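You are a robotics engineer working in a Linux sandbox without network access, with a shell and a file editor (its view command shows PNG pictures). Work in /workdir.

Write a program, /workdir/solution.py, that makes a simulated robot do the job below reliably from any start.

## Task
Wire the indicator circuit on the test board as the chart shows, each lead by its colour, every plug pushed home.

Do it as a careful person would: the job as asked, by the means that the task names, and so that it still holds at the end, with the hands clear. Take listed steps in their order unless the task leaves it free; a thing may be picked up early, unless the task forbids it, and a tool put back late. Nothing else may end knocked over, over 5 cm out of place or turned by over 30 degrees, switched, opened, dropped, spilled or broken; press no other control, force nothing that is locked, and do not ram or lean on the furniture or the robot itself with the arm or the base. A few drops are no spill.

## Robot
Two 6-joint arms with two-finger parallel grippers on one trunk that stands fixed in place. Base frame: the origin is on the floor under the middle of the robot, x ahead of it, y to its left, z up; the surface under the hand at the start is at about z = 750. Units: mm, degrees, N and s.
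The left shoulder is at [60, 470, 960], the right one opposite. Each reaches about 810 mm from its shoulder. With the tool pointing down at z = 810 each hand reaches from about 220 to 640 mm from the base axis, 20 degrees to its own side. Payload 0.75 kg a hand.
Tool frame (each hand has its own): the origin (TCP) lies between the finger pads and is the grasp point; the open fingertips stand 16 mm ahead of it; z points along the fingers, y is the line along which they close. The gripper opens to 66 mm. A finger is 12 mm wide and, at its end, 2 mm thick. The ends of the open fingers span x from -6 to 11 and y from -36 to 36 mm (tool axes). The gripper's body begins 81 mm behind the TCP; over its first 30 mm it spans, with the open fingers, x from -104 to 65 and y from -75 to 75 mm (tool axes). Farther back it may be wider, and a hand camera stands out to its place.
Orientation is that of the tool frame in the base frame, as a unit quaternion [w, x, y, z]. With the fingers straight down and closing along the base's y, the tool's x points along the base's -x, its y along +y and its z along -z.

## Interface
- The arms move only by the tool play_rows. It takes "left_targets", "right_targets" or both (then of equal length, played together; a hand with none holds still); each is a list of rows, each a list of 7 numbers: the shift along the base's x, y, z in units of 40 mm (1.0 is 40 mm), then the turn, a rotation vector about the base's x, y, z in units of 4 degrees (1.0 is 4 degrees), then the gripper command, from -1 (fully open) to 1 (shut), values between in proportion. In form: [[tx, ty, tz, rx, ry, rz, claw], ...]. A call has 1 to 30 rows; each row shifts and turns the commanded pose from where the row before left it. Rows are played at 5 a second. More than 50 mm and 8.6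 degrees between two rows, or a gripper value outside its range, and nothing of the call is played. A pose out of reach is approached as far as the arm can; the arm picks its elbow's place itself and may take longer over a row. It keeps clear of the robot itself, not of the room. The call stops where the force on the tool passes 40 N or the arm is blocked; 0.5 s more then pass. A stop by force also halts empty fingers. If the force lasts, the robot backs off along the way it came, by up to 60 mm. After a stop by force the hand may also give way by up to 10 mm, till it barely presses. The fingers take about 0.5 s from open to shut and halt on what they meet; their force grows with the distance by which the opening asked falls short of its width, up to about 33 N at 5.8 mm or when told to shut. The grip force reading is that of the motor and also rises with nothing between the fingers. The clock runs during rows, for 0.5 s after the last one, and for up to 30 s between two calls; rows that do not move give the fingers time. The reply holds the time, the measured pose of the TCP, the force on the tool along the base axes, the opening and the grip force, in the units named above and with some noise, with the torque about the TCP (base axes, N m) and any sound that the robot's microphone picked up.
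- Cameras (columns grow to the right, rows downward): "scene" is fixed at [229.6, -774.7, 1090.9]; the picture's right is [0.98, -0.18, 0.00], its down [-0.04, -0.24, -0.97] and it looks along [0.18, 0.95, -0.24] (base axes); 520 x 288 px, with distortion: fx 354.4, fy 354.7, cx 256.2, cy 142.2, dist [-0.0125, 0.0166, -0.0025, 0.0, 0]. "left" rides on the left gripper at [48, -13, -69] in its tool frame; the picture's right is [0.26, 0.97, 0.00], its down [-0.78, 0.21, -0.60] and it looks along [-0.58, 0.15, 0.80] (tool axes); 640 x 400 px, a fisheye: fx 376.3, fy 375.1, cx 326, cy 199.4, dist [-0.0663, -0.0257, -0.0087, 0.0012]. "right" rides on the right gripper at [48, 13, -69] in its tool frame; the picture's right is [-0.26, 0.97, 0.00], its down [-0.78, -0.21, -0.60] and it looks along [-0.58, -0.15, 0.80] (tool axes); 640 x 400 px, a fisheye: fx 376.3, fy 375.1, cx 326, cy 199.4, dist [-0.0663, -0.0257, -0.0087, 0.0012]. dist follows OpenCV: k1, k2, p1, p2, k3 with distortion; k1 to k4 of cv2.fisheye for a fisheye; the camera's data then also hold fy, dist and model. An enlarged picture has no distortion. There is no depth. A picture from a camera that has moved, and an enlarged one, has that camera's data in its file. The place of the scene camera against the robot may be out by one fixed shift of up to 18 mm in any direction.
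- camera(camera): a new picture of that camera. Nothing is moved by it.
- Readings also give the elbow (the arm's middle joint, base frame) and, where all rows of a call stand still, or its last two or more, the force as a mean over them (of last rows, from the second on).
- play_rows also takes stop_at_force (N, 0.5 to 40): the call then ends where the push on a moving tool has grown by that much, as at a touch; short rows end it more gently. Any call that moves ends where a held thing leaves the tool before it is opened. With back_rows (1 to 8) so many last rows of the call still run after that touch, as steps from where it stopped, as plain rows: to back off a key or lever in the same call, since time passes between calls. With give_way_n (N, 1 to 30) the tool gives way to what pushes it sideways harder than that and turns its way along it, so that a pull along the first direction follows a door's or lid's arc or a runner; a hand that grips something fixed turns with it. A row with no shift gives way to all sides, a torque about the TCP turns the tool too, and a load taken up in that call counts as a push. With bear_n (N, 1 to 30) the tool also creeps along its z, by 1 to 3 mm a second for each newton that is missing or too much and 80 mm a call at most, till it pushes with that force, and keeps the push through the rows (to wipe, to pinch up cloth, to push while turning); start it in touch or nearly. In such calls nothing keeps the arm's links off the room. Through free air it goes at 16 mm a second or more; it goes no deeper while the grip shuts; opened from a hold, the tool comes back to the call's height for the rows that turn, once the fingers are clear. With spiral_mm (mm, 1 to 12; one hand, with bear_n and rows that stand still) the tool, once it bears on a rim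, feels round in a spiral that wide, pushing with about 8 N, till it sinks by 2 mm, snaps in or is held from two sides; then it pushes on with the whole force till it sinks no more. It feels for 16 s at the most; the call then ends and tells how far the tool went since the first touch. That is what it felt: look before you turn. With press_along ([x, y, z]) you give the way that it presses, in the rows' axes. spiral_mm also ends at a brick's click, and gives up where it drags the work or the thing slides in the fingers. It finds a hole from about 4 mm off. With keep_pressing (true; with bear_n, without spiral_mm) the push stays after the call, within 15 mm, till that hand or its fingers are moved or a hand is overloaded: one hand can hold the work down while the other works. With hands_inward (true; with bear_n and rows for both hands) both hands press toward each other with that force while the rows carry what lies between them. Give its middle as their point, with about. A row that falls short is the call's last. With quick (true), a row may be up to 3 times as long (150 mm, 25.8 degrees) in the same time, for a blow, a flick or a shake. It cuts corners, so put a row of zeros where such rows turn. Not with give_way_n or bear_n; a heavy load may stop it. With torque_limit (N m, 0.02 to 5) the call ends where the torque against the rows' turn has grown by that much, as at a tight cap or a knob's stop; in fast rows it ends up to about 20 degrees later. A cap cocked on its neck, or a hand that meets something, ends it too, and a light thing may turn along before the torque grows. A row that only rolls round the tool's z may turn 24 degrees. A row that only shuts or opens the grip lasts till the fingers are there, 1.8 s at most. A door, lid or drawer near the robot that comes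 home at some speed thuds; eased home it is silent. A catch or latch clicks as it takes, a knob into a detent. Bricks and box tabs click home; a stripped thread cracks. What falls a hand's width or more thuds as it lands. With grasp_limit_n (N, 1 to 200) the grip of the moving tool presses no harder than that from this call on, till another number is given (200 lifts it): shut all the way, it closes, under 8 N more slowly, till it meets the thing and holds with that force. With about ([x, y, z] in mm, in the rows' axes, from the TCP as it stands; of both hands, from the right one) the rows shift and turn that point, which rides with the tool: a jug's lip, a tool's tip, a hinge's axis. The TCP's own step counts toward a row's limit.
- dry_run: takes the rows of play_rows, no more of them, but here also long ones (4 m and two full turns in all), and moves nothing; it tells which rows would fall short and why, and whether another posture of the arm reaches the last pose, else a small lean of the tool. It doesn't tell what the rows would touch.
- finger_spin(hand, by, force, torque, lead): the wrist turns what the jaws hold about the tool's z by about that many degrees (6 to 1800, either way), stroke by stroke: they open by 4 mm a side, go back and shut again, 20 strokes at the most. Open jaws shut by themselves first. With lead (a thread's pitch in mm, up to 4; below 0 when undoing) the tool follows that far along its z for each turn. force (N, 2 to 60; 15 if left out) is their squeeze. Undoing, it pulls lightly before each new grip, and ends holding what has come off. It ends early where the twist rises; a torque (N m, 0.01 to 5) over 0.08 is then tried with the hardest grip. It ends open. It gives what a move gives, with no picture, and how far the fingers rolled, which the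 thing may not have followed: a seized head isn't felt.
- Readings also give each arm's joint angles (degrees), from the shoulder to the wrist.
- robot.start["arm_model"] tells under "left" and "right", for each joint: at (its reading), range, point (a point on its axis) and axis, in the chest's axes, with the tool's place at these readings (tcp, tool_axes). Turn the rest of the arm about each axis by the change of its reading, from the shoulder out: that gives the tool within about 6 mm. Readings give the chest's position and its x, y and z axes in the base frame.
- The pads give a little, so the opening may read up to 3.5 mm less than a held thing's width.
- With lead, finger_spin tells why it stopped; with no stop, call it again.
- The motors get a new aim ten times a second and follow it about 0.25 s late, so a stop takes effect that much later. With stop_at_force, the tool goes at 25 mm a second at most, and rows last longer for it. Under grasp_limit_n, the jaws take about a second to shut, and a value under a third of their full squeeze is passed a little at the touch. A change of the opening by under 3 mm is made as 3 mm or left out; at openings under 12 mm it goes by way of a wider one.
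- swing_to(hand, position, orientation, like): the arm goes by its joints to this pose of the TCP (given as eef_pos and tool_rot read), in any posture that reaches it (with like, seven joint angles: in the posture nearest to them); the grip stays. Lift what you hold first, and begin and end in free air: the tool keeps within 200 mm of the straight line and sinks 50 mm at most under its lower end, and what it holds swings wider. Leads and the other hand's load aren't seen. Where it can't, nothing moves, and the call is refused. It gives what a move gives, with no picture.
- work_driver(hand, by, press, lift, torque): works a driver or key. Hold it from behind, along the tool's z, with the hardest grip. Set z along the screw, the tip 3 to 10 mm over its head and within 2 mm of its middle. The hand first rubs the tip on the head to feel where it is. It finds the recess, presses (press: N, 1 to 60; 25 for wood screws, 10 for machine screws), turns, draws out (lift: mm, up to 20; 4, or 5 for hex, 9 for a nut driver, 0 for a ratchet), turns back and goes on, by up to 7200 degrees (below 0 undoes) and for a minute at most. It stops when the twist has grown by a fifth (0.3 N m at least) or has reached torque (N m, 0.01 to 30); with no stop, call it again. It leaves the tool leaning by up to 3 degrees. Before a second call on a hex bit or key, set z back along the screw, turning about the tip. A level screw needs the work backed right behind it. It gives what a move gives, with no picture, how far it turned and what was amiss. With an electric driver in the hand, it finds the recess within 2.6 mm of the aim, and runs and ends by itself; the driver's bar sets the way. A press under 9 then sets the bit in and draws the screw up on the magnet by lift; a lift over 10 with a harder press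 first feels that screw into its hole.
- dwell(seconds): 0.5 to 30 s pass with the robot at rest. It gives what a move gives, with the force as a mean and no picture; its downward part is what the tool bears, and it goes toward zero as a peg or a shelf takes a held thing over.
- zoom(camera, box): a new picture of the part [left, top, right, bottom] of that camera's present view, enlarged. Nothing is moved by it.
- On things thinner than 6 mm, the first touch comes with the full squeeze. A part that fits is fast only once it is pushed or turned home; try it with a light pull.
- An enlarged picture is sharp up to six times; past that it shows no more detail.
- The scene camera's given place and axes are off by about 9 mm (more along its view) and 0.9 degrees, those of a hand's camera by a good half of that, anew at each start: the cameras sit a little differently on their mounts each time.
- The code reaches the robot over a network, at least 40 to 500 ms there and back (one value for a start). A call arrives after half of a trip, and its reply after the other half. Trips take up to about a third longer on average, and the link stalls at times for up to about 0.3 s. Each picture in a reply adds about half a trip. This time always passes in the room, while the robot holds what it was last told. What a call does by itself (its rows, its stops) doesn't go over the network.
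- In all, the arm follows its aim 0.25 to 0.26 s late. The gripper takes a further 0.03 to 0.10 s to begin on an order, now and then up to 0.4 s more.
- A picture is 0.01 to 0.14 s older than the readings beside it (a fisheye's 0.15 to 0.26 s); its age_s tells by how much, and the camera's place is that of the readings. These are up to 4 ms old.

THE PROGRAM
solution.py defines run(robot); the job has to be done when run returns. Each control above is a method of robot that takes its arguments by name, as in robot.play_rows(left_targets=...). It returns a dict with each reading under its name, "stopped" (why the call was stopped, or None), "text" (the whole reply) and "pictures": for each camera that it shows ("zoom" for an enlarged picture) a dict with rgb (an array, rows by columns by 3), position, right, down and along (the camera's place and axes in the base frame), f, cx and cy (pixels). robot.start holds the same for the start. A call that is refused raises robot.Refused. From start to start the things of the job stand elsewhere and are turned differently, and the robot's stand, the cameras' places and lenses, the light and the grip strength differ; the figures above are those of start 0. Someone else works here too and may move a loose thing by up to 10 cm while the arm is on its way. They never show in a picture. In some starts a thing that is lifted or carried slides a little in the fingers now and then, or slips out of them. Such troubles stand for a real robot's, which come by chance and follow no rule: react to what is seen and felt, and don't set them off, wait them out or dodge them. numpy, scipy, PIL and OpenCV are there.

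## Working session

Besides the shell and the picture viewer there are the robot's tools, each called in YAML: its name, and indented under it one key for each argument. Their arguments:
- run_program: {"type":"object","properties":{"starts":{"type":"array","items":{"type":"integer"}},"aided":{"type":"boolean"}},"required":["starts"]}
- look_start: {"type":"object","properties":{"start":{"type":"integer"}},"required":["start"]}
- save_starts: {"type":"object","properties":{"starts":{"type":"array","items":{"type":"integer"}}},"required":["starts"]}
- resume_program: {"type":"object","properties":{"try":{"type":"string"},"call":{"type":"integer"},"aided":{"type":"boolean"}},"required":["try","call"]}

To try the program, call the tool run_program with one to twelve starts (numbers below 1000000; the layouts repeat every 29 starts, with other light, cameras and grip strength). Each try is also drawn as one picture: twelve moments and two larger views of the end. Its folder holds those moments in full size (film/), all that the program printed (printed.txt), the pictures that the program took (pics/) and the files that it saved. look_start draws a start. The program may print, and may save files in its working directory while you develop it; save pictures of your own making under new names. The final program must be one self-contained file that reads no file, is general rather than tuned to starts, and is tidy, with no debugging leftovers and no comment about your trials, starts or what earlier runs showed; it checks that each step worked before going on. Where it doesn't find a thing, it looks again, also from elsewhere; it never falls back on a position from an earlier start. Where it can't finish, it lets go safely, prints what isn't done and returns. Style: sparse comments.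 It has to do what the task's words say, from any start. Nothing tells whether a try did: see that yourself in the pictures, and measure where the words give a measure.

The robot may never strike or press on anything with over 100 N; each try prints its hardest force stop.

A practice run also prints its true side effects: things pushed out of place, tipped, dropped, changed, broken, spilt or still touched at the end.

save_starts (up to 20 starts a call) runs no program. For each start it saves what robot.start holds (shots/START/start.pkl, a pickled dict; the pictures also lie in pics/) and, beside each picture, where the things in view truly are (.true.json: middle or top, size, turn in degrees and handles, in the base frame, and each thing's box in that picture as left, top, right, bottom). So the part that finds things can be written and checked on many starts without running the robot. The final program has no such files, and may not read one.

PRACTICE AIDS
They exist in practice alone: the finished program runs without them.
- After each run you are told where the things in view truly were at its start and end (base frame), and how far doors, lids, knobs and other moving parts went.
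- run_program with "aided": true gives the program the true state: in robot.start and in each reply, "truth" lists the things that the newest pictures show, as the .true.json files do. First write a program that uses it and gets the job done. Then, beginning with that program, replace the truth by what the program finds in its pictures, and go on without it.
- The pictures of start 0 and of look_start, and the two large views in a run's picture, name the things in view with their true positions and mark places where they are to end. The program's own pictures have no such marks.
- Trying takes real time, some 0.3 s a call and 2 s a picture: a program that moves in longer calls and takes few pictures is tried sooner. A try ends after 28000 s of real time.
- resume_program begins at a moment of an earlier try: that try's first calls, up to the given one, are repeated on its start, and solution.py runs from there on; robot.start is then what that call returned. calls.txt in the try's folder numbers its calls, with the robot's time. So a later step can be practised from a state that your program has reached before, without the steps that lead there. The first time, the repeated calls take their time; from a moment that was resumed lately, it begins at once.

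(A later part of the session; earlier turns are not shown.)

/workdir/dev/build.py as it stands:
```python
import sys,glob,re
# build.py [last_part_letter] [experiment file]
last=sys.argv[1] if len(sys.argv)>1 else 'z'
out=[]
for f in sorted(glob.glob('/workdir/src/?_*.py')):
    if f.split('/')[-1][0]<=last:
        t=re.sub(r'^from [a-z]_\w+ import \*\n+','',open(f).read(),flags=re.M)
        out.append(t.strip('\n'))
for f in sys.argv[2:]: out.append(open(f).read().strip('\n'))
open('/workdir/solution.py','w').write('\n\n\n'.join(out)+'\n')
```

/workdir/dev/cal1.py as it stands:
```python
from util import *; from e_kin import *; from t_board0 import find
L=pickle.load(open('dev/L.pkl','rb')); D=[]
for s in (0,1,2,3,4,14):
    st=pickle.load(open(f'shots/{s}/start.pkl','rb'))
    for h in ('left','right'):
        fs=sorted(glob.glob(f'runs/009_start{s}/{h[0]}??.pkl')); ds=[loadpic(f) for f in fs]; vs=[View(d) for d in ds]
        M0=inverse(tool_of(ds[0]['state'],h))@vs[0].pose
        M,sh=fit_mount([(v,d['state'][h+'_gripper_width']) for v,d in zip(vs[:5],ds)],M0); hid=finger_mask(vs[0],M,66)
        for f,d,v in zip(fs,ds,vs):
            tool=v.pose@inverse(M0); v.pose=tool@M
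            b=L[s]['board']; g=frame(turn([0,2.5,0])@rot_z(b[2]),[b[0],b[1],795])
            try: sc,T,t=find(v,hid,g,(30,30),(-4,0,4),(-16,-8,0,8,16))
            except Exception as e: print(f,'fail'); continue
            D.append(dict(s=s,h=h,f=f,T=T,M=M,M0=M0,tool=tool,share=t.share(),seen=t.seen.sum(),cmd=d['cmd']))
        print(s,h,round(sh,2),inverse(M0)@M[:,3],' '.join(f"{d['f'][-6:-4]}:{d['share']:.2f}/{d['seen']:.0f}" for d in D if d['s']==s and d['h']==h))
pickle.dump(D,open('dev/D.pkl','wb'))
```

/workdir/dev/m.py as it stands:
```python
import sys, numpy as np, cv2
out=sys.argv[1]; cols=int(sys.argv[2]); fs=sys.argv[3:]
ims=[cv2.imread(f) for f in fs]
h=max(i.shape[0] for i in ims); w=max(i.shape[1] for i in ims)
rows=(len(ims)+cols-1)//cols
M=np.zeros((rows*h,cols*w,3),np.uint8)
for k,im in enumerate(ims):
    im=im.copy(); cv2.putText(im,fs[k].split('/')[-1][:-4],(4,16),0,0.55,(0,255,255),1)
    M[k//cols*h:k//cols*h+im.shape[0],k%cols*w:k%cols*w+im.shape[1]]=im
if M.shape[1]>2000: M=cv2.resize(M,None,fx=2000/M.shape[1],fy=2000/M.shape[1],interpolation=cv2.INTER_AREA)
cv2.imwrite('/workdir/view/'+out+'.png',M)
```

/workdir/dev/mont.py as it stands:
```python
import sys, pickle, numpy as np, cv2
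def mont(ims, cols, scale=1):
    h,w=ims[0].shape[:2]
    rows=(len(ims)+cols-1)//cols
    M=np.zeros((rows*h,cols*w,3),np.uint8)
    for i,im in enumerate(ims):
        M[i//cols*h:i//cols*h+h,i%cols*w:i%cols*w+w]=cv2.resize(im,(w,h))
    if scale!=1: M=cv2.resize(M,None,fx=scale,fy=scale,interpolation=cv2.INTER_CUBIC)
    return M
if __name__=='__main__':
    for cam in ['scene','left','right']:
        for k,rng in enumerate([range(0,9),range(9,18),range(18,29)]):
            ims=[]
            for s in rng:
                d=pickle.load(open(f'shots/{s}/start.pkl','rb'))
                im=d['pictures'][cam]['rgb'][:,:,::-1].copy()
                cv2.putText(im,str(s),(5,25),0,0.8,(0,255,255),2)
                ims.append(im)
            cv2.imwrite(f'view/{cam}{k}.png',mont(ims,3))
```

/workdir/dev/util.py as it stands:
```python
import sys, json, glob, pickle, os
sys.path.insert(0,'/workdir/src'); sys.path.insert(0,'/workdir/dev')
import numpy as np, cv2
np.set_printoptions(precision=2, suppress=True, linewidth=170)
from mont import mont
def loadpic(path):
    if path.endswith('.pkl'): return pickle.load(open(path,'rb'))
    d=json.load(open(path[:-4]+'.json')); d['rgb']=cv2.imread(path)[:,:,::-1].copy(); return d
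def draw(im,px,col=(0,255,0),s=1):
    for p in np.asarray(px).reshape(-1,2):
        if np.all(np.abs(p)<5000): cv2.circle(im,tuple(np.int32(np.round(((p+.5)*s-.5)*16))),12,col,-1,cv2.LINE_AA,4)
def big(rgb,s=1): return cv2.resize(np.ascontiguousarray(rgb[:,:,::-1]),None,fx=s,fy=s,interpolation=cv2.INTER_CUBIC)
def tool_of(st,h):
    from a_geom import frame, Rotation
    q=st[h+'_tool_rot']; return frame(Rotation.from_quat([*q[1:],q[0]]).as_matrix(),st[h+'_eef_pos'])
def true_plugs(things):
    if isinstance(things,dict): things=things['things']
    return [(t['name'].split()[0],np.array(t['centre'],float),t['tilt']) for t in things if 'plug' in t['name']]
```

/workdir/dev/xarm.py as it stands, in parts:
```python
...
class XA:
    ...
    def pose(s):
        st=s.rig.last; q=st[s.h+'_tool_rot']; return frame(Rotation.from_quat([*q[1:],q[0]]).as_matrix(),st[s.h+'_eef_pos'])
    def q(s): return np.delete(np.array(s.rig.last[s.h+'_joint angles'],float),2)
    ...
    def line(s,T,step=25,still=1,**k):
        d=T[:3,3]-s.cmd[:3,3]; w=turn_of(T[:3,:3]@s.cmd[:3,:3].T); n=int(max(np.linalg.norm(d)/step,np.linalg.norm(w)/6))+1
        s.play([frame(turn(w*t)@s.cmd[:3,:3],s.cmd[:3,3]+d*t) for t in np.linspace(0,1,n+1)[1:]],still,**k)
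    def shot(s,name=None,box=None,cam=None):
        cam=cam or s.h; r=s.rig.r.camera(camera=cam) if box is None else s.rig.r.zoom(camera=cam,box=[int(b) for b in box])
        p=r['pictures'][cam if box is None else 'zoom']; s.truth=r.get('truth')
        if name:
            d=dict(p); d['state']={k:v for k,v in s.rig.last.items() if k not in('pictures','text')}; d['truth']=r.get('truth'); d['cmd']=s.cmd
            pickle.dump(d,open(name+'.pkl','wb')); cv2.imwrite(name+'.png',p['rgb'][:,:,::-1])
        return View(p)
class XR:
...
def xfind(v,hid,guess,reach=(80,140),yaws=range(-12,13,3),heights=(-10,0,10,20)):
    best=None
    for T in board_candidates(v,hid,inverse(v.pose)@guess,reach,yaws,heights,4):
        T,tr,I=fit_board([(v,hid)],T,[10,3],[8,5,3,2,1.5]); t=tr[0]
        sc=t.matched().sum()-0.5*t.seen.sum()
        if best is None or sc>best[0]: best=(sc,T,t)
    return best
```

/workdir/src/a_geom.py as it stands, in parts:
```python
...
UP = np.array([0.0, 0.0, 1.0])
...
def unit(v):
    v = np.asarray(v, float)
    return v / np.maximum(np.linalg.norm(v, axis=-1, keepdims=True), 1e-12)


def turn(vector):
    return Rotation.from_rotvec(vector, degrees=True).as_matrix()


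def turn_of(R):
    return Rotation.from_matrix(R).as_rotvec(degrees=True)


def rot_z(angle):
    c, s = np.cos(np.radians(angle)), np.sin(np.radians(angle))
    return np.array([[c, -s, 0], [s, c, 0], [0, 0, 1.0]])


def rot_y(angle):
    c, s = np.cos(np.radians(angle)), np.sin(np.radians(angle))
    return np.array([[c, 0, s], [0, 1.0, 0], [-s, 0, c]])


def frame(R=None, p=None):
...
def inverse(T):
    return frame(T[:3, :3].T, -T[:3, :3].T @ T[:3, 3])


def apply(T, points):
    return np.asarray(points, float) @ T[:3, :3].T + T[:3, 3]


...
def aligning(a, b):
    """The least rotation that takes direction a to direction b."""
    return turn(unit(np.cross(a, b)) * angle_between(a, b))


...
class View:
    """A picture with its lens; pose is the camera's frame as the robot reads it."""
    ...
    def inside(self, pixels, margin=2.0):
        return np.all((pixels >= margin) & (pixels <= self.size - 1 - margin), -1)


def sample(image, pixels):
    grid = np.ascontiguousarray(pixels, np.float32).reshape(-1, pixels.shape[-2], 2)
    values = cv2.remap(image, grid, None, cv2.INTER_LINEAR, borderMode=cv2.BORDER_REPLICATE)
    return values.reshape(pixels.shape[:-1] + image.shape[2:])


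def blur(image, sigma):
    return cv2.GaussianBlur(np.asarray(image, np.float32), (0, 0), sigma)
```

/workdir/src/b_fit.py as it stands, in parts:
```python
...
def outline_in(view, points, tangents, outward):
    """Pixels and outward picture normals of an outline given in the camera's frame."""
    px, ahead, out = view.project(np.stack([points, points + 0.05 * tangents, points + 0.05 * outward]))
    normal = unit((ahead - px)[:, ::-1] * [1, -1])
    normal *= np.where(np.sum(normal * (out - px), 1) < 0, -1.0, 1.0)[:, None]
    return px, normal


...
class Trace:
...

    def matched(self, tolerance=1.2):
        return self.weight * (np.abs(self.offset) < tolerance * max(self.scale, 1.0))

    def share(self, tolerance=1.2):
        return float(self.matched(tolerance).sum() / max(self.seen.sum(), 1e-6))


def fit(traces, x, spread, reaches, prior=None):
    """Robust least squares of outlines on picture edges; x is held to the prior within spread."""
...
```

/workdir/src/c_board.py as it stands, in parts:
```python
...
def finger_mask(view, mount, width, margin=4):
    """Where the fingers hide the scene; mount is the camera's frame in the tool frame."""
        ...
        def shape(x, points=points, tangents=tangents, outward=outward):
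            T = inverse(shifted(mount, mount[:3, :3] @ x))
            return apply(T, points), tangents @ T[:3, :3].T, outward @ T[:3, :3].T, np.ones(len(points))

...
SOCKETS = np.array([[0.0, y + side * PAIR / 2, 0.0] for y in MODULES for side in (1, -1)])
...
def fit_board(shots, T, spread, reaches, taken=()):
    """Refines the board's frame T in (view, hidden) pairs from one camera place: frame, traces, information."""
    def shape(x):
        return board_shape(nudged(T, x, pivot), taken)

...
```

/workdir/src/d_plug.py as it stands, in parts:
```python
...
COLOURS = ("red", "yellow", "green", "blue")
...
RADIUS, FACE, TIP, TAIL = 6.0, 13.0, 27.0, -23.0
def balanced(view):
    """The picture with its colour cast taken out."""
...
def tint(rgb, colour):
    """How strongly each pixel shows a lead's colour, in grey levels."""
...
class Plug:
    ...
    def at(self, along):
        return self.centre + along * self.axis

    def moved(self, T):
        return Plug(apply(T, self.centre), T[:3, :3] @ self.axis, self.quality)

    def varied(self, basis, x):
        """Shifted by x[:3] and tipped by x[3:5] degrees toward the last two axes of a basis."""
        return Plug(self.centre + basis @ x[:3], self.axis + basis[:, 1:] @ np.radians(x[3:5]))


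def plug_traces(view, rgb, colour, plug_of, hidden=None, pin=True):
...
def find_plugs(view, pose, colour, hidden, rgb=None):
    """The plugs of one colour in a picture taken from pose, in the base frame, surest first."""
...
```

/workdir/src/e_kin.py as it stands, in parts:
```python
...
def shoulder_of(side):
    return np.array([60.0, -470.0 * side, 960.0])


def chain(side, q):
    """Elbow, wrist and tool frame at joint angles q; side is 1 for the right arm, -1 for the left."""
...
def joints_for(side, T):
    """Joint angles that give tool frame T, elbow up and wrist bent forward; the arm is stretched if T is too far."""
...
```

View /workdir/view/a.png

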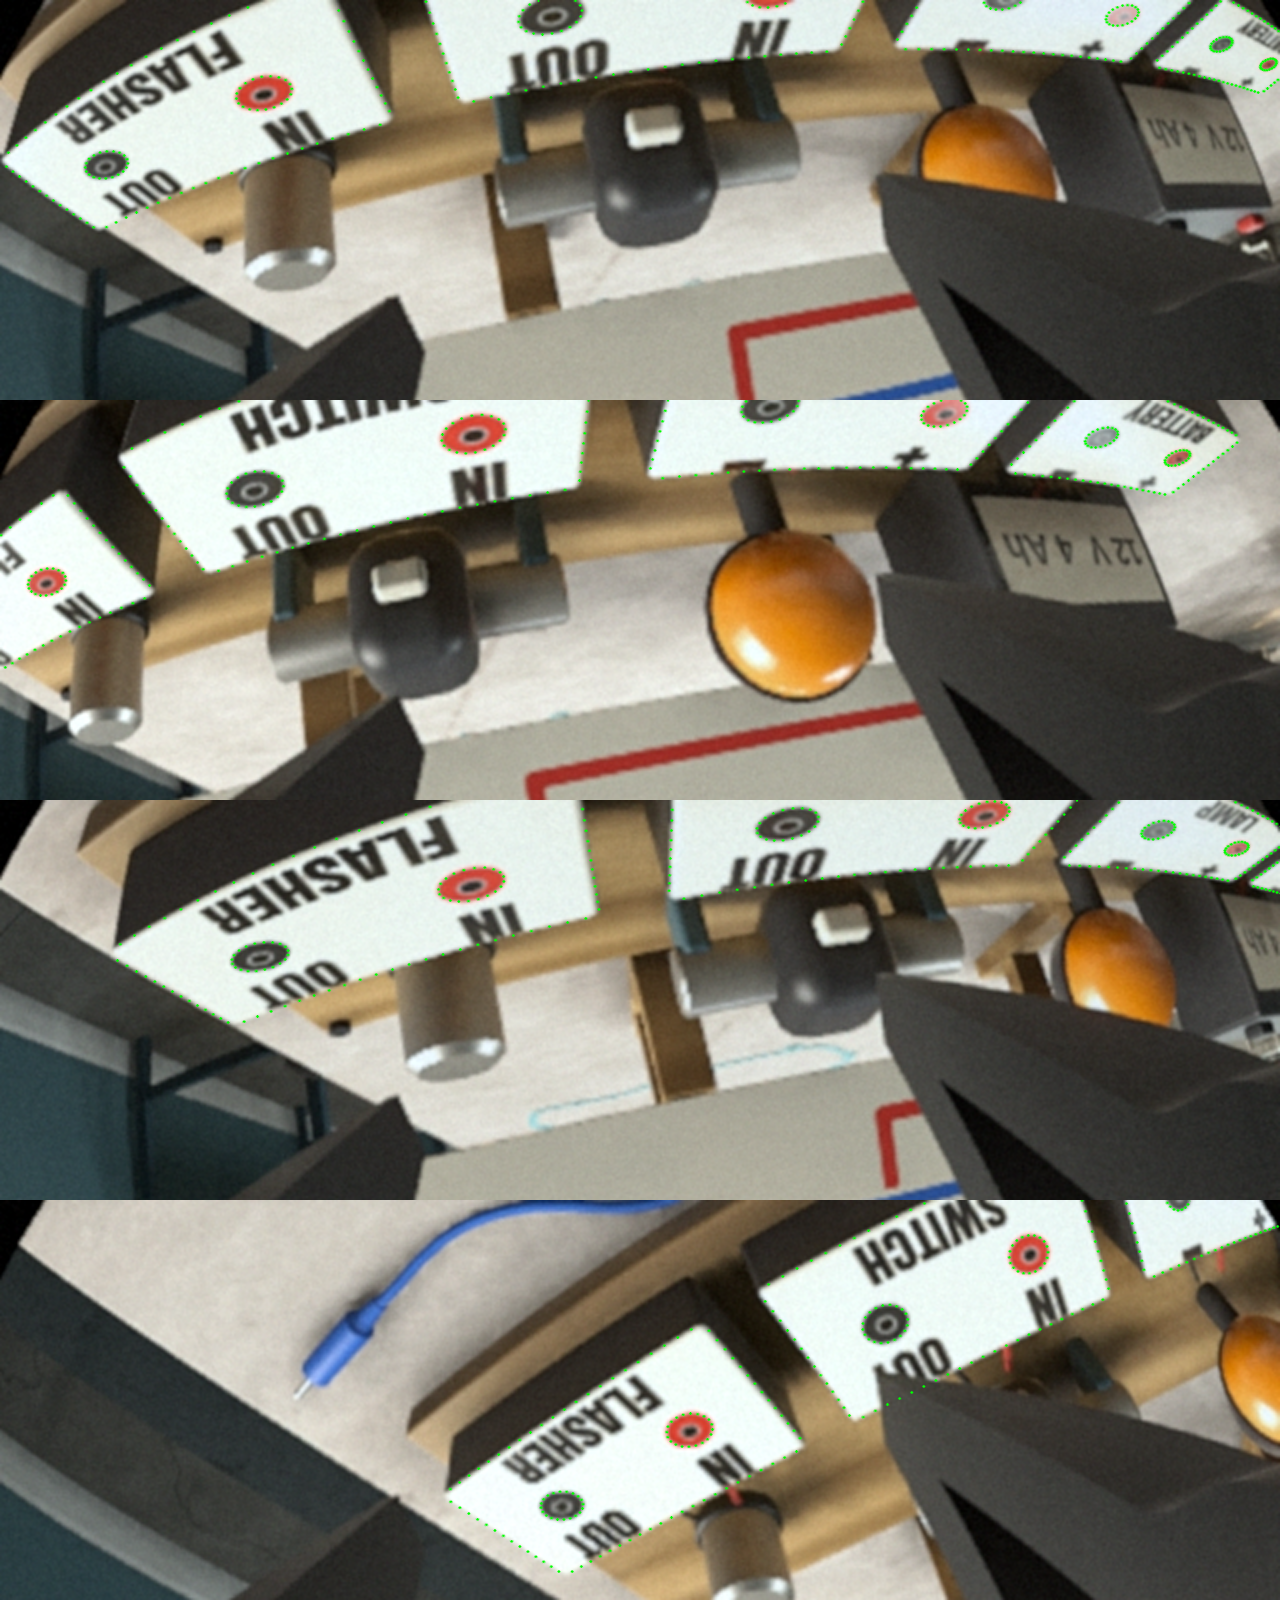

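```bash
cd /workdir && sed -i 's/^TOP_WIDTH, TOP_DEPTH, TOP_PLATE, PITCH, PAIR, RING = .*/TOP_WIDTH, TOP_DEPTH, TOP_PLATE, PITCH, PAIR, RING = 89.05, 53.4, 1.05, 105.0, 45.0, 6.2/' src/c_board.py && python3 dev/cal1.py | awk '{print $1,$2,$3}' | tr '\n' ';' && cat > dev/cal3.py <<'E'
from util import *; from e_kin import *
D=[d for d in pickle.load(open('dev/D.pkl','rb')) if d['share']>0.72 and d['seen']>90]
L=pickle.load(open('dev/L.pkl','rb'))
for d in D:
    v=View(loadpic(d['f'])); hid=finger_mask(v,d['M'],66)
    d['T'],tr,d['I']=fit_board([(v,hid)],d['T'],[10,3],[3,2,1.5,1.2]); d['piv']=SOCKETS[unit(apply(d['T'],SOCKETS))[:,2].argmax()]
    d['side']=1 if d['h']=='right' else -1; d['q']=joints_for(d['side'],d['tool']); d['qc']=joints_for(d['side'],d['cmd'])
    b=L[d['s']]['board']; pose=frame(rot_z(b[2]),[b[0],b[1],788])@inverse(d['T']); rgb=balanced(v); d['P']=[]
    for c in COLOURS:
        for p in find_plugs(v,pose,c,hid,rgb):
            if p.quality>0.75:
                e=[np.linalg.norm(p.centre[:2]-t[0][:2]) for t in L[d['s']]['plugs'][c]]
                if min(e)<35: t=L[d['s']]['plugs'][c][np.argmin(e)]; d['P'].append((p.moved(inverse(pose)),t[0]+2*t[1]))
pickle.dump(D,open('dev/D2.pkl','wb')); print(len(D),sum(len(d['P']) for d in D))
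E
python3 dev/cal3.py && cat > dev/cal4.py <<'E'
from util import *; from e_kin import *
from scipy.optimize import least_squares
D=pickle.load(open('dev/D2.pkl','rb')); L=pickle.load(open('dev/L.pkl','rb'))
for s in (0,1,2,3,4,14):
    E=[d for d in D if d['s']==s and d['P']]
    def res(x,full=False):
        B=frame(rot_z(x[3]),x[:3]); r=[]; dep=[]
        for d in E:
            T=d['T'].copy(); T[:3,3]*=x[4]; cam=B@inverse(T)
            for p,t in d['P']:
                t=apply(inverse(cam),t); n=np.linalg.norm(t); r+=list((unit(p.centre)*n-t)); dep.append(np.linalg.norm(p.centre)/n)
        return (np.array(r),dep) if full else np.array(r)
    o=least_squares(res,[*L[s]['board'][:2],788,L[s]['board'][2],1],loss='soft_l1'); r,dep=res(o.x,1)
    print(s,o.x[:4],round(o.x[4],4),len(r)//3,np.std(r).round(2),np.percentile(dep,[10,50,90]))
E
python3 dev/cal4.py
```

```text
0 left 0.76;0 right 0.7;1 left 0.87;1 right 0.52;2 left 0.61;2 right 0.51;3 left 0.87;3 right 0.64;4 left 0.84;4 right 0.49;14 left 0.74;14 right 0.57;113 123
0 [526.09 -31.62 792.15  -0.2 ] 1.0914 23 0.88 [0.93 0.96 0.98]
1 [526.19  20.24 790.34  -0.02] 1.0938 22 0.57 [0.96 0.98 1.  ]
2 [520.36  66.67 791.89   0.49] 1.0604 6 0.33 [0.95 0.99 1.01]
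3 [525.64  18.74 791.57  -0.17] 1.0906 28 0.79 [0.95 0.98 1.  ]
4 [525.7  -29.98 792.29  -0.02] 1.0896 27 0.73 [0.93 0.98 1.  ]
14 [524.24  68.06 793.72  -0.13] 1.0865 17 0.63 [0.94 0.96 0.98]
```

```bash
cd /workdir && cat > dev/cal5.py <<'E'
from util import *; from e_kin import *
from scipy.optimize import least_squares
D=pickle.load(open('dev/D2.pkl','rb')); L=pickle.load(open('dev/L.pkl','rb')); S=[0,1,2,3,4,14]
def torques(side,q):
    e,w,T=chain(side,q); sh=shoulder_of(side); com=w+110*T[:3,2]
    base=rot_z(side*q[0]); F=base@rot_y(q[1]+q[2]); ay=base[:,1]; g=-UP
    tq=lambda p,o,a: np.cross(p-o,g)@a/300
    a5=(F@rot_z(side*q[3]))[:,1]
    return np.array([0,.8*tq(e,sh,ay)+.8*tq(w,sh,ay)+.8*tq(com,sh,ay),.6*tq(w,e,ay)+.8*tq(com,e,ay),side*tq(com,w,F[:,2])*2.7,tq(com,w,a5)*2.7,0])
for d in D: d['tau']=torques(d['side'],d['q']); d['W']=np.linalg.cholesky(np.linalg.inv(np.linalg.inv(d['I'])*4+np.diag([.5,.5,.5,.15,.15,.15])**2)).T
def res(x,full=False):
    sc=x[0]; comp=x[1:7]; bl=x[7:13]; r=[]; out=[]; pr=[]
    for k,s in enumerate(S):
        y=x[13+k*28:13+(k+1)*28]; B=frame(rot_z(y[3]),y[:3]); r+=list((y[4:]/np.tile([2]*6+[.7]*3+[1.5]*3,2)))
        for d in D:
            if d['s']!=s: continue
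            a=y[4:16] if d['side']>0 else y[16:]
            cam=chain(d['side'],d['q']+a[:6]+comp*d['tau']+bl*np.tanh(d['tau']*10))[2]@d['M']@frame(turn(a[6:9]),a[9:])
            Tp=inverse(cam)@B; T=d['T'].copy(); T[:3,3]*=sc; piv=d['piv']*sc
            e=np.r_[apply(Tp,piv)-apply(T,piv),turn_of(Tp[:3,:3]@T[:3,:3].T)]; r+=list(d['W']@e); out.append(e)
            for p,t in d['P']:
                t=apply(inverse(cam),t); e=unit(p.centre)*np.linalg.norm(t)-t; r+=list(e/1.0); pr.append(e)
    r+=list(comp/3)+list(bl/2)
    return (np.array(out),np.array(pr)) if full else np.array(r)
x=np.r_[1.09,np.zeros(12),np.concatenate([np.r_[526,L[s]['board'][1],792,0,np.zeros(24)] for s in S])]
o=least_squares(res,x,loss='soft_l1',max_nfev=15); x=o.x; e,pr=res(x,1)
print(x[0].round(4),x[1:7],x[7:13]); print(e.std(0),np.percentile(np.abs(e),90,0),pr.std(0))
for k,s in enumerate(S):
    y=x[13+k*28:13+(k+1)*28]; print(s,y[:4],'R',y[4:16].round(1),'L',y[16:].round(1))
print(np.array([d['tau'] for d in D])[::12])
print('cmd-q',np.percentile([d['qc']-d['q'] for d in D],[0,10,50,90,100],0))
E
time python3 dev/cal5.py
```

```text
1.073 [ 0.   -0.11 -0.02 -0.12  0.07  0.  ] [-0.    0.02 -0.01  0.17  0.01 -0.  ]
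[8.07 3.44 4.24 2.13 2.04 1.06] [12.55  5.64  6.85  3.    2.65  1.9 ] [5.92 3.75 5.36]
0 [526.05 -35.46 792.08  -0.16] R [ 0.3  0.1 -0.  -0.4 -0.8  0.1  0.2  0.   0.2 -0.  -0.  -0.1] L [ 0.6  0.2 -0.3 -0.4 -0.8  0.2 -0.2 -0.  -0.2 -0.  -0.  -0. ]
1 [525.97  12.9  792.03  -0.05] R [-0.1  0.1  0.2  0.5 -0.3  0.5  0.  -0.1  0.6 -0.  -0.  -0.1] L [-0.2 -0.  -0.2  0.2  0.2  0.6  0.   0.4 -0.4  0.  -0.   0. ]
2 [525.92  49.16 791.9    0.21] R [-0.1 -0.2  0.2 -0.   0.2 -0.2  0.1  0.  -0.1 -0.   0.  -0. ] L [ 0.1 -0.7 -0.8 -0.8 -0.5 -0.1 -0.3  0.3  0.3  0.   0.1 -0. ]
3 [525.91  28.02 791.95   0.1 ] R [-0.4 -0.2 -0.3 -1.2 -0.3 -0.1 -0.1 -0.4 -0.3 -0.1  0.   0. ] L [-0.5 -0.   0.4 -0.1  0.7 -0.3 -0.  -0.3  0.2  0.   0.   0. ]
4 [525.91 -32.65 792.07   0.11] R [-0.7  0.2  0.2  0.6 -0.   0.5  0.1 -0.2  0.5 -0.  -0.  -0. ] L [-0.4  0.3  0.4  0.6  0.9 -0.2  0.2 -0.1  0.1  0.  -0.   0. ]
14 [525.9   61.59 791.98   0.  ] R [-0.2  0.   0.2 -0.1  0.2 -0.3  0.   0.  -0.2 -0.   0.  -0. ] L [ 0.2  0.2 -0.1 -0.6  0.  -0.3 -0.1  0.2  0.5  0.   0.   0. ]
[[ 0.    3.24  1.39 -0.   -0.01  0.  ]
 [ 0.    3.62  1.32  0.44 -0.23  0.  ]
 [ 0.    3.86  1.33  0.43 -0.21  0.  ]
 [ 0.    2.91  1.23  0.42 -0.08  0.  ]
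 [ 0.    3.08  1.34  0.29  0.09  0.  ]
 [ 0.    3.74  1.33  0.44 -0.22  0.  ]
 [ 0.    3.36  1.37  0.4   0.1   0.  ]
 [ 0.    3.54  1.4   0.32  0.07  0.  ]
 [ 0.    3.79  1.39 -0.01 -0.01  0.  ]
 [ 0.    3.38  1.33 -0.17 -0.19  0.  ]]
cmd-q [[-0.53 -5.92 -3.32 -1.7  -5.61 -1.41]
 [-0.21 -1.72 -2.19 -1.07 -2.04 -0.7 ]
 [ 0.14  0.13 -0.81 -0.09  0.51 -0.2 ]
 [ 0.6   0.96  1.68  0.89  1.23  1.18]
 [ 0.76  1.44  9.52  1.78  1.7   2.9 ]]
real	0m34.283s
user	0m35.181s
sys	0m0.109s
```

```bash
cd /workdir && python3 - <<'E'
t=open('dev/cal5.py').read()
t=t.replace("o=least_squares(res,x,loss='soft_l1',max_nfev=15); x=o.x;","""
for it in range(3):
    r=res(x); J=np.stack([(res(x+1e-4*e)-r)/1e-4 for e in np.eye(len(x))],1); dx=0*x
    for k in range(12):
        w=1/(1+((r+J@dx)/2.5)**2) if k or it else np.ones(len(r)); dx=-np.linalg.solve(J.T@(J*w[:,None]),J.T@(w*r))
    x=x+dx
""").replace("\n e,pr=","\ne,pr=")
t=t[:t.index("print(np.array([d['tau']")]
open('dev/cal5.py','w').write(t)
E
time python3 dev/cal5.py
```

```text
1.0801 [ 0.    0.15 -0.79 -0.2   0.28  0.  ] [ 0.   -0.94  1.27  0.16 -0.05  0.  ]
[0.58 0.53 0.8  0.52 0.66 0.16] [0.93 0.8  1.37 0.97 1.22 0.22] [1.18 0.94 0.6 ]
0 [524.9  -30.99 794.47   0.  ] R [ 0.7 -0.2  0.5 -1.1 -1.4  0.4  0.1  0.3  0.4 -0.3  0.9 -2.9] L [ 1.2  0.1  0.1 -2.1 -1.2  2.1 -0.2 -0.1 -0.3 -0.3 -0.8 -3. ]
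1 [523.77  20.93 794.59   0.14] R [ 0.2 -0.6  1.   0.7 -1.4  1.8 -0.1  0.5  0.8 -0.4  1.1 -3. ] L [ 0.1 -0.2 -0.  -0.3  0.6  2.8 -0.5  0.4  0.1 -1.  -0.9 -0.7]
2 [524.39  69.74 792.05  -0.35] R [ 0.5 -0.5  0.7 -0.2 -0.8 -0.4  0.1 -0.   0.  -0.3 -0.3 -0.1] L [ 3.1  1.2 -1.2 -9.1 -0.   3.4  0.7  0.5  0.  -0.3  2.4 -0.5]
3 [523.29  19.12 795.29  -0.06] R [ 1.3  0.6 -0.7 -4.9  1.   2.   0.3 -0.3 -0.3  1.4 -0.2 -1.9] L [ 0.   0.1 -0.3  0.   0.8 -0.9 -0.  -0.1 -0.   0.4  0.3 -1.4]
4 [523.36 -29.75 796.4    0.1 ] R [-0.5 -0.5  0.6  0.7 -0.2  1.1 -0.2 -0.   0.1  0.2 -0.4 -1.7] L [-1.  -0.2 -0.2  1.9  1.7 -1.1  0.3  0.3  0.3  0.2  0.5 -1. ]
14 [522.72  69.42 795.71  -0.1 ] R [-0.1 -0.9  1.2  0.4 -0.5 -1.2 -0.3  0.1  0.  -0.6  0.  -0.4] L [ 0.2  0.  -0.4 -1.2  1.  -0.6 -0.1  0.1  0.2  0.1 -0.  -0.8]
real	0m12.765s
user	0m13.173s
sys	0m0.108s
```

```bash
cd /workdir && sed -i 's/^TOP_WIDTH, TOP_DEPTH, TOP_PLATE, PITCH, PAIR, RING = .*/TOP_WIDTH, TOP_DEPTH, TOP_PLATE, PITCH, PAIR, RING = 96.2, 57.7, 1.1, 113.4, 48.6, 6.7/; s/^SOCKET_HEIGHT = .*/SOCKET_HEIGHT = 795.0/' src/c_board.py && cat > dev/t_held0.py <<'E'
from util import *; from e_kin import *
D=pickle.load(open('dev/D2.pkl','rb')); M=[d['M'] for d in D if d['s']==0 and d['h']=='right'][0]
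print(repr(M.round(4).tolist()))
M=M@frame(turn([.1,.3,.4]),[-.3,.9,-2.9])
ax=np.array([np.sin(np.radians(52)),0,np.cos(np.radians(52))]); n=np.array([ax[2],0,-ax[0]])
g=Plug(np.array([-1.4,0,16])+6*n+0*ax,ax); ims=[]
for f in ('a0','a1','a6'):
    v=View(loadpic(f'runs/008_start0/{f}.pkl')); rgb=balanced(v); gc=g.moved(inverse(M)); up=M[:3,:3].T@n
    val=tint(rgb,'red')/(rgb.max(2)+15)*200
    aside=unit(np.cross(up,gc.axis)); basis=np.stack([gc.axis,aside,np.cross(gc.axis,aside)],1)
    po=lambda x: gc.varied(basis,x)
    tr=plug_traces(v,rgb,'red',po); tr[0].image=val; tr[0].contrast=20
    x,_=fit(tr[:1],np.zeros(5),[5,2,3,3,8],[12,8,5,3,2]); print(x)
    x,I=fit(tr,x,[5,2,3,3,8],[3,2,1.5],prior=np.zeros(5)); print(f,x,np.sqrt(np.diag(np.linalg.inv(I))),[round(t.share(),2) for t in tr],po(x).moved(M).at(TIP))
    im=big(np.uint8(np.clip((v.rgb/255.)**.5*255,0,255)))
    for t in tr: draw(im,t.px)
    ims.append(im)
    if f=='a6': ims.append(big(np.uint8(np.dstack([val]*3))))
cv2.imwrite('view/a.png',mont(ims,2))
E
python3 dev/t_held0.py
```

```text
[[-0.2551, -0.7758, -0.5771, 51.9976], [0.9669, -0.2031, -0.1544, 14.9558], [0.0026, -0.5974, 0.802, -78.7223], [0.0, 0.0, 0.0, 1.0]]
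[ 0.08 -0.18 -1.12  2.44 -0.64]
a0 [ 0.06 -0.18 -1.15  2.51 -1.14] [0.48 0.12 0.86 0.76 6.03] [0.42, 0.14] [22.55 -1.01 29.24]
[-0.73 -0.14 -1.51  1.72  1.99]
a1 [-0.76 -0.22 -1.88  1.06  1.23] [0.44 0.14 0.98 0.71 5.64] [0.46, 0.26] [22.16 -0.28 28.44]
[ 0.96 -1.2  -0.57 -0.41 -1.04]
a6 [ 0.44 -0.64 -2.11  0.8   0.52] [0.37 0.19 1.24 0.47 3.14] [0.26, 0.68] [22.76  0.26 29.64]
```

View /workdir/view/a.png

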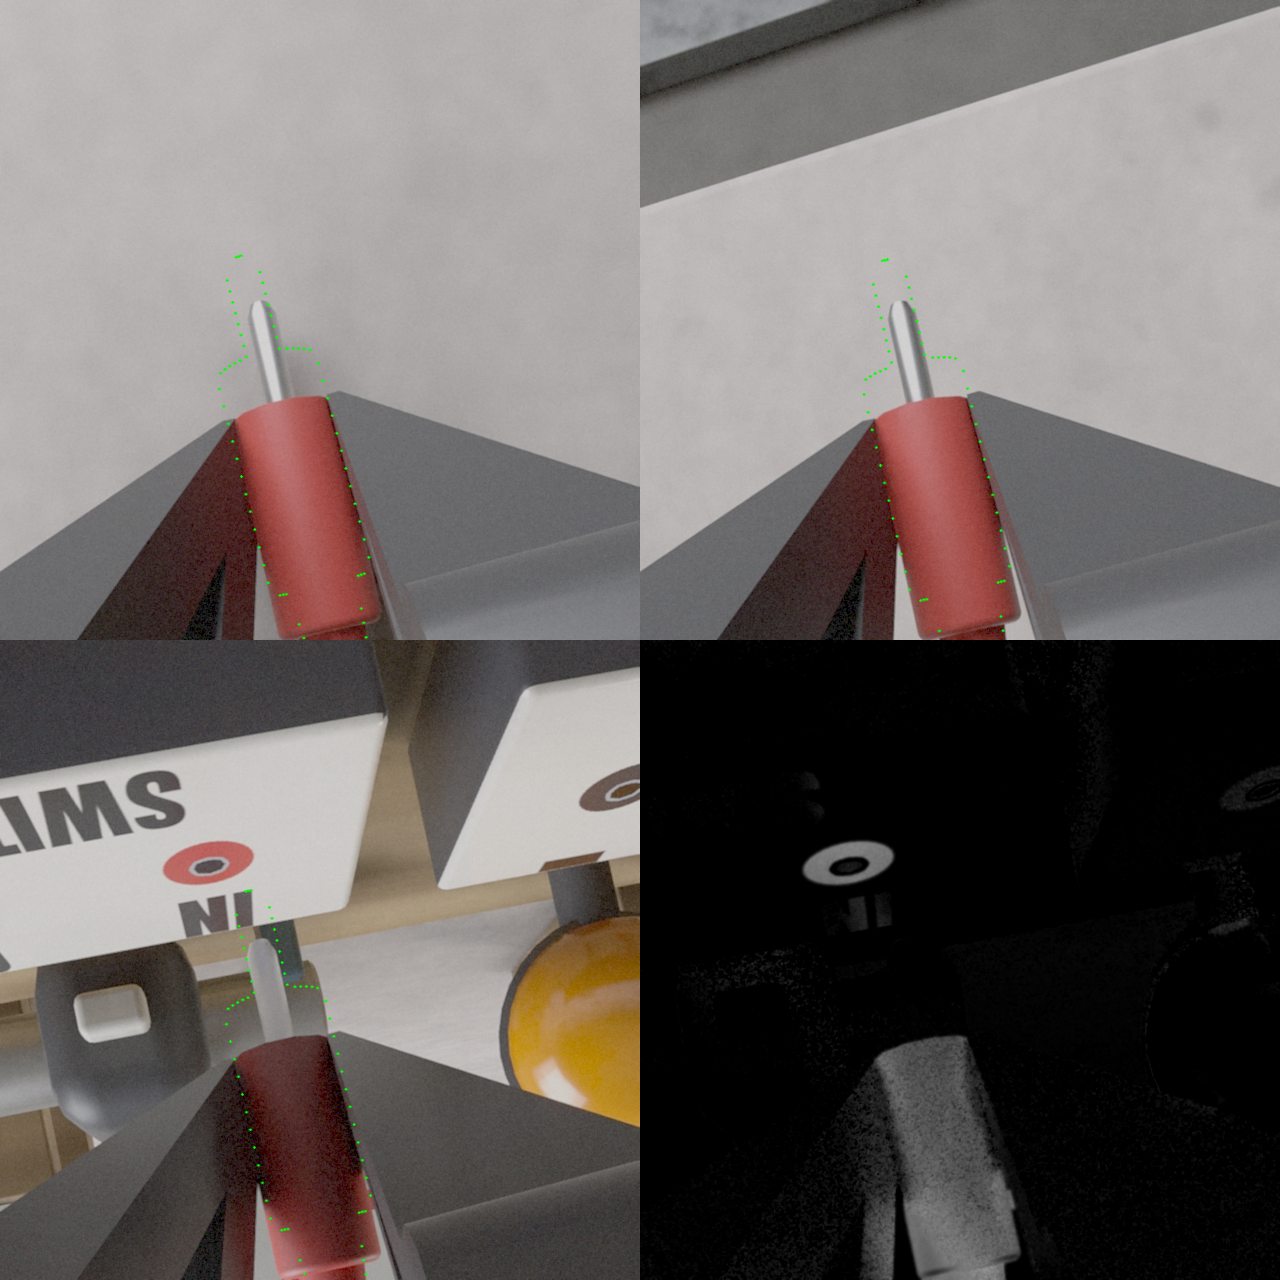

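```bash
cd /workdir && python3 - <<'E'
t=open('src/b_fit.py').read()
t=t.replace('''    def matched(self, tolerance=1.2):''','''    def step(self, x, gap):
        """Mean drop of the image across the outline."""
        points, tangents, outward, weight = self.shape(x)
        px, normal = outline_in(self.view, points, tangents, outward)
        inner, outer = sample(self.image, np.stack([px - gap * self.scale * normal, px + gap * self.scale * normal]))
        return float(np.mean(weight * self.view.inside(px) * np.clip((inner - outer) / self.contrast, -3, 3)))

    def matched(self, tolerance=1.2):''')
open('src/b_fit.py','w').write(t)
t=open('src/d_plug.py').read()
t+='''

def fit_held(view, mount, colour, guess):
    """The plug between the fingers, in the tool frame, searched round a guess."""
    rgb = balanced(view)
    normal = unit(np.cross([0.0, 1.0, 0.0], guess.axis))
    basis = np.stack([guess.axis, np.cross(normal, guess.axis), normal], 1)
    to_camera = inverse(mount)
    body, pin = plug_traces(view, rgb, colour, lambda x: guess.varied(basis, x).moved(to_camera))
    body.image, body.contrast = blur(tint(rgb, colour) / (rgb.max(2) + 15), 0.5 * body.scale), 0.08
    tries = [np.array([along, aside, 0, 0, tipped]) for along in np.arange(-12, 12.1, 0.75)
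             for aside in (-0.7, 0, 0.7) for tipped in (-24, -12, 0, 12, 24)]
    x = max(tries, key=lambda x: body.step(x, 2.5) - 1e-4 * x[4] ** 2)
    spread, prior = [8, 0.6, 2.5, 2, 12], np.zeros(5)
    x, _ = fit([body], x, spread, [4, 3, 2], prior)
    x, _ = fit([body, pin], x, spread, [2, 1.5, 1.2], prior)
    plug = guess.varied(basis, x)
    plug.quality = body.share(1.0)
    return plug, (body, pin)
'''
open('src/d_plug.py','w').write(t)
E
cat > dev/t_held0.py <<'E'
from util import *; from e_kin import *
import time
D=pickle.load(open('dev/D2.pkl','rb')); M=[d['M'] for d in D if d['s']==0 and d['h']=='right'][0]
M=M@frame(turn([.1,.3,.4]),[-.3,.9,-1])
ax=np.array([np.sin(np.radians(52)),0,np.cos(np.radians(52))]); n=np.array([ax[2],0,-ax[0]])
g=Plug(np.array([-1.4,0,16])+6*n+0*ax,ax); ims=[]
for f in ('a0','a1','a6','a5'):
    v=View(loadpic(f'runs/008_start0/{f}.pkl')); t0=time.time()
    p,tr=fit_held(v,M,'red',g); print(f,p.centre,p.axis,p.at(TIP),[round(t.share(),2) for t in tr],time.time()-t0)
    im=big(np.uint8(np.clip((v.rgb/255.)**.5*255,0,255)))
    for t in tr: draw(im,t.px)
    ims.append(im[-400:,120:480])
cv2.imwrite('view/a.png',mont(ims,4))
E
python3 dev/t_held0.py
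```

```text
a0 [-3.69  0.21  9.79] [ 0.76 -0.02  0.65] [16.9  -0.45 27.23] [0.92, 0.29] 0.457963228225708
a1 [-4.3  -0.05 11.09] [ 0.77 -0.02  0.63] [16.57 -0.64 28.21] [0.95, 0.49] 0.3412175178527832
a6 [-3.77  0.26 10.13] [ 0.77 -0.    0.63] [17.11  0.22 27.24] [0.63, 0.61] 0.339599609375
a5 [-3.79  0.03 10.11] [ 0.79 -0.    0.61] [17.6  -0.04 26.59] [0.6, 0.9] 0.3245828151702881
```

View /workdir/view/a.png

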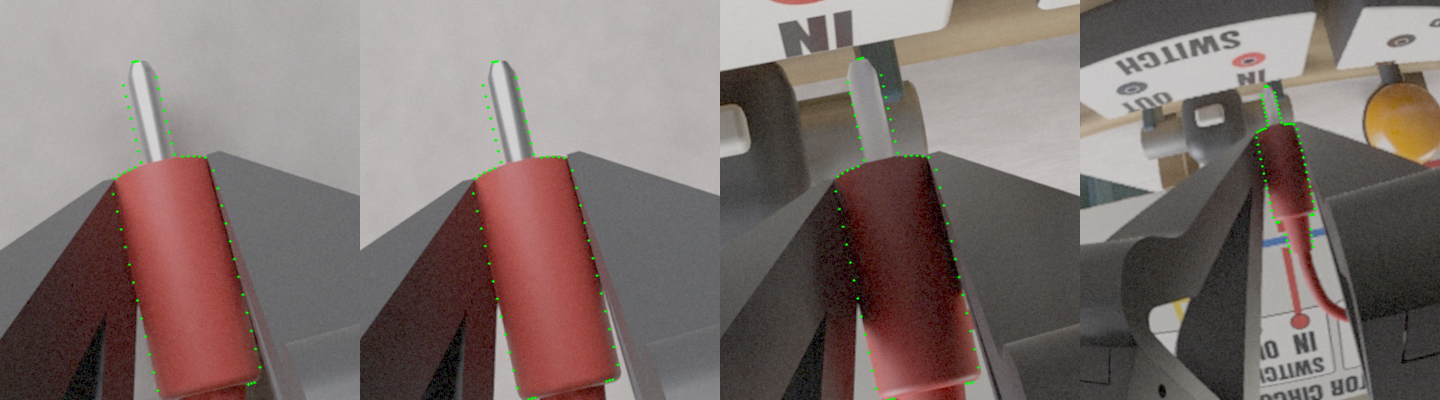

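```bash
cd /workdir && cat > dev/e7.py <<'E'
M0=np.array([[-0.2551, -0.7758, -0.5771, 51.9976], [0.9669, -0.2031, -0.1544, 14.9558], [0.0026, -0.5974, 0.802, -78.7223], [0.0, 0.0, 0.0, 1.0]])@frame(turn([.1,.3,.4]),[-.3,.9,-1])
def tp(a,c='red'):
    th=a.truth['things'] if isinstance(a.truth,dict) else a.truth
    return [(t['centre'],t['tilt']) for t in th if t['name']==c+' plug']
def measure(a,B,held,tool=None,name=None):
    v=a.shot(name); z=a.shot(name and name+'z',[200,0,460,260]); w=a.rig.last['right_gripper_width']
    shots=[(u,finger_mask(u,M0,w)) for u in (v,z)]
    if tool is None:
        T=xfind(v,shots[0][1],inverse(inverse(v.pose))@inverse(a.pose()@M0)@B,(24,24),(-4,0,4),(-16,-8,0,8,16))[1]
    else: T=inverse(tool@M0)@B
    T,tr,I=fit_board(shots,T,[3,1],[6,4,3,2,1.5,1.2])
    held,_=fit_held(z,M0,'red',held); tool=B@inverse(T)@inverse(M0)
    p=held.moved(inverse(B)@tool); print('tip',p.at(TIP)-SOCKETS[4],'axis',p.axis,'held',held.centre,held.axis,round(held.quality,2),[round(t.share(),2) for t in tr],'mid',held.moved(tool).at(2),tp(a))
    return tool,held
def servo(a,B,tool,held,off,n=3):
    for i in range(n):
        p=held.moved(tool); R=aligning(p.axis,-UP) if i==0 else np.eye(3); goal=frame(R@tool[:3,:3]); goal[:3,3]=apply(B,SOCKETS[4])+off-goal[:3,:3]@held.at(TIP)
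        before=a.pose(); a.line(frame(R@a.cmd[:3,:3],a.cmd[:3,3]+goal[:3,3]-tool[:3,3]),10,2); after=a.pose()
        tool,held=measure(a,B,held,tool@inverse(before)@after)
    return tool,held
def run(robot):
    x=XR(robot); a=x.R; a.grip=1; B=frame(None,[524.9,-31,795])
    ax=np.array([.79,0,.61]); held=Plug([-3.8,0,10.1],ax)
    tool,held=measure(a,B,held)
    tool,held=servo(a,B,tool,held,[0,0,12],2)
    tool,held=servo(a,B,tool,held,[0,0,4],4)
    a.shot('b0',[200,0,460,260]); a.shot('b1',[270,150,350,215],'scene')
    before=a.pose(); r=robot.play_rows(right_targets=[[0,0,0,0,0,0,1]]*5,bear_n=20,press_along=[0,0,-1],spiral_mm=4); x.last=r; a.cmd=a.pose(); print(r['text'][:900])
    tool,held=measure(a,B,held,tool@inverse(before)@a.pose(),'b2'); a.shot('b3',[270,150,350,215],'scene')
E
python3 dev/build.py e dev/xarm.py dev/e7.py
```

```text
(no output)
```

resume_program:
  try: "runs/008_start0"
  call: 28
  aided: true

```text
start 0: the program ran to its end; ended at 47 s after 26 calls; force stops 0; side effects: tb red lead b is still touched; picture: runs/010_start0/film.png
truly, at the start (base frame, mm): red lead middle [376.0, -19.0, 753.0]; red plug middle [369.0, 161.0, 756.0], turned 7.0 degrees; red plug middle [354.0, -197.0, 756.0], turned -10.0 degrees; yellow lead middle [274.0, -49.0, 753.0]; yellow plug middle [256.0, 130.0, 756.0], turned 8.0 degrees; yellow plug middle [262.0, -228.0, 756.0], turned -7.0 degrees; blue lead middle [423.0, 84.0, 753.0]; blue plug middle [377.0, 258.0, 756.0], turned 17.0 degrees; blue plug middle [440.0, -95.0, 756.0], turned 2.0 degrees; green lead middle [337.0, 10.0, 753.0]; green plug middle [336.0, 190.0, 756.0], turned 4.0 degrees; green plug middle [308.0, -167.0, 756.0], turned -11.0 degrees
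truly, at the end (base frame, mm): red lead middle [509.0, 40.0, 819.0]; red plug middle [387.0, 135.0, 756.0], turned 50.0 degrees; red plug middle [528.0, -61.0, 813.0], turned 21.0 degrees; yellow lead middle [274.0, -49.0, 753.0]; yellow plug middle [256.0, 130.0, 756.0], turned 8.0 degrees; yellow plug middle [262.0, -228.0, 756.0], turned -7.0 degrees; blue lead middle [423.0, 84.0, 753.0]; blue plug middle [377.0, 258.0, 756.0], turned 17.0 degrees; blue plug middle [440.0, -95.0, 756.0], turned 2.0 degrees; green lead middle [337.0, 10.0, 753.0]; green plug middle [336.0, 190.0, 756.0], turned 5.0 degrees; green plug middle [308.0, -167.0, 756.0], turned -12.0 degrees
tip [-27.81   3.8   22.98] axis [ 0.02  0.   -1.  ] held [-3.87  0.18 10.26] [0.78 0.   0.63] 0.59 [0.88, 0.96] mid [496.59 -59.7  842.97] [([388.0, 138.0, 757.0], 85), ([497.0, -58.0, 840.0], 2)]
tip [ 0.75 -1.11 11.32] axis [ 0.02  0.   -1.  ] held [-3.68  0.22 10.04] [0.77 0.   0.64] 0.72 [0.8, 0.92] mid [525.24 -64.63 831.31] [([387.0, 136.0, 756.0], 89), ([525.0, -63.0, 828.0], 1)]
tip [ 1.27 -0.28 12.07] axis [ 0.02  0.01 -1.  ] held [-3.64  0.21  9.98] [0.77 0.   0.64] 0.67 [0.8, 0.91] mid [525.66 -63.85 832.07] [([387.0, 136.0, 756.0], 90), ([526.0, -62.0, 829.0], 1)]
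tip [-0.42  0.2   4.5 ] axis [ 0.02  0.02 -1.  ] held [-3.55  0.47  9.76] [0.75 0.02 0.66] 0.72 [0.82, 0.85] mid [524.06 -63.62 824.49] [([387.0, 136.0, 756.0], 90), ([524.0, -62.0, 821.0], 1)]
tip [-0.22  0.39  3.9 ] axis [ 0.02  0.02 -1.  ] held [-3.59  0.44  9.81] [0.75 0.02 0.66] 0.75 [0.84, 0.91] mid [524.19 -63.43 823.89] [([387.0, 136.0, 756.0], 90), ([524.0, -62.0, 821.0], 1)]
tip [0.08 0.44 3.97] axis [ 0.02  0.01 -1.  ] held [-3.59  0.39  9.84] [0.75 0.02 0.66] 0.73 [0.82, 0.91] mid [524.5  -63.31 823.96] [([387.0, 136.0, 756.0], 90), ([524.0, -62.0, 821.0], 1)]
tip [-0.11  0.48  3.99] axis [ 0.01  0.01 -1.  ] held [-3.57  0.27  9.88] [0.76 0.01 0.65] 0.68 [0.82, 0.87] mid [524.6  -63.12 823.99] [([387.0, 136.0, 756.0], 90), ([525.0, -62.0, 821.0], 1)]
t: 46.4
left_eef_pos: [469.2, 133.5, 893.7]
left_tool_rot: [0.024, 0.64, 0.767, -0.035]
left_ft_force: [6.2, -4.9, 0.7]
left_mean force: [-4.96, 4.11, 0.01]
left_ft_torque: [0.15, 0.01, 0.02]
left_gripper_width: 65.9
left_gripper_force: 0.0
left_joint angles: [37.9, 37.2, 0.0, 66.3, 4.2, 74.0, -42.8]
left_elbow: [241.1, 329.0, 1162.9]
right_eef_pos: [527.3, -73.2, 818.7]
right_tool_rot: [0.44, -0.076, 0.894, 0.033]
right_ft_force: [-2.0, -3.3, 1.4]
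right_mean force: [-3.89, -3.1, 9.51]
right_ft_torque: [0.17, -0.06, 0.05]
right_gripper_width: 11.0
right_gripper_force: 33.1
right_joint angles: [50.0, 44.7, 0.0, 84.8, -79.9, 31.7, 105.5]
right_elbow: [223.0, -275.9, 1130.9]
right joints allow a turn about the tool's z of: [70.0, -280.0]
the right tool went since the first touch: [1.9, 0.5, -5.4]
chest position: [-0.1, -0.1, 960.0]
chest axes: [[1.0, 0.0, 0.0], [0.0, 1.0, 0.0], [0.0, 0.0, 1
tip [ 3.23  2.22 -3.68] axis [-0.    0.02 -1.  ] held [-5.13  0.62  9.88] [0.79 0.02 0.61] 0.56 [0.81, 0.86] mid [528.17 -61.66 816.32] [([387.0, 135.0, 756.0], 90), ([528.0, -61.0, 813.0], 13)]
```

```bash
cd /workdir && python3 dev/m.py a 2 runs/010_start0/b0.png runs/010_start0/b1.png runs/010_start0/b2z.png runs/010_start0/b3.png; tail -7 runs/010_start0/calls.txt; python3 -c "
import pickle; d=pickle.load(open('runs/010_start0/b0.pkl','rb'))['state']; print(d['right_eef_pos'],d['right_tool_rot'],d['t'])"
```

```text
48 40.8 s zoom
49 41.3 s zoom
50 41.4 s zoom
51 46.4 s play_rows
52 46.5 s camera
53 46.6 s zoom
54 47.1 s zoom
[524.3, -73.8, 827.1] [0.416, -0.076, 0.906, 0.027] 40.6
```

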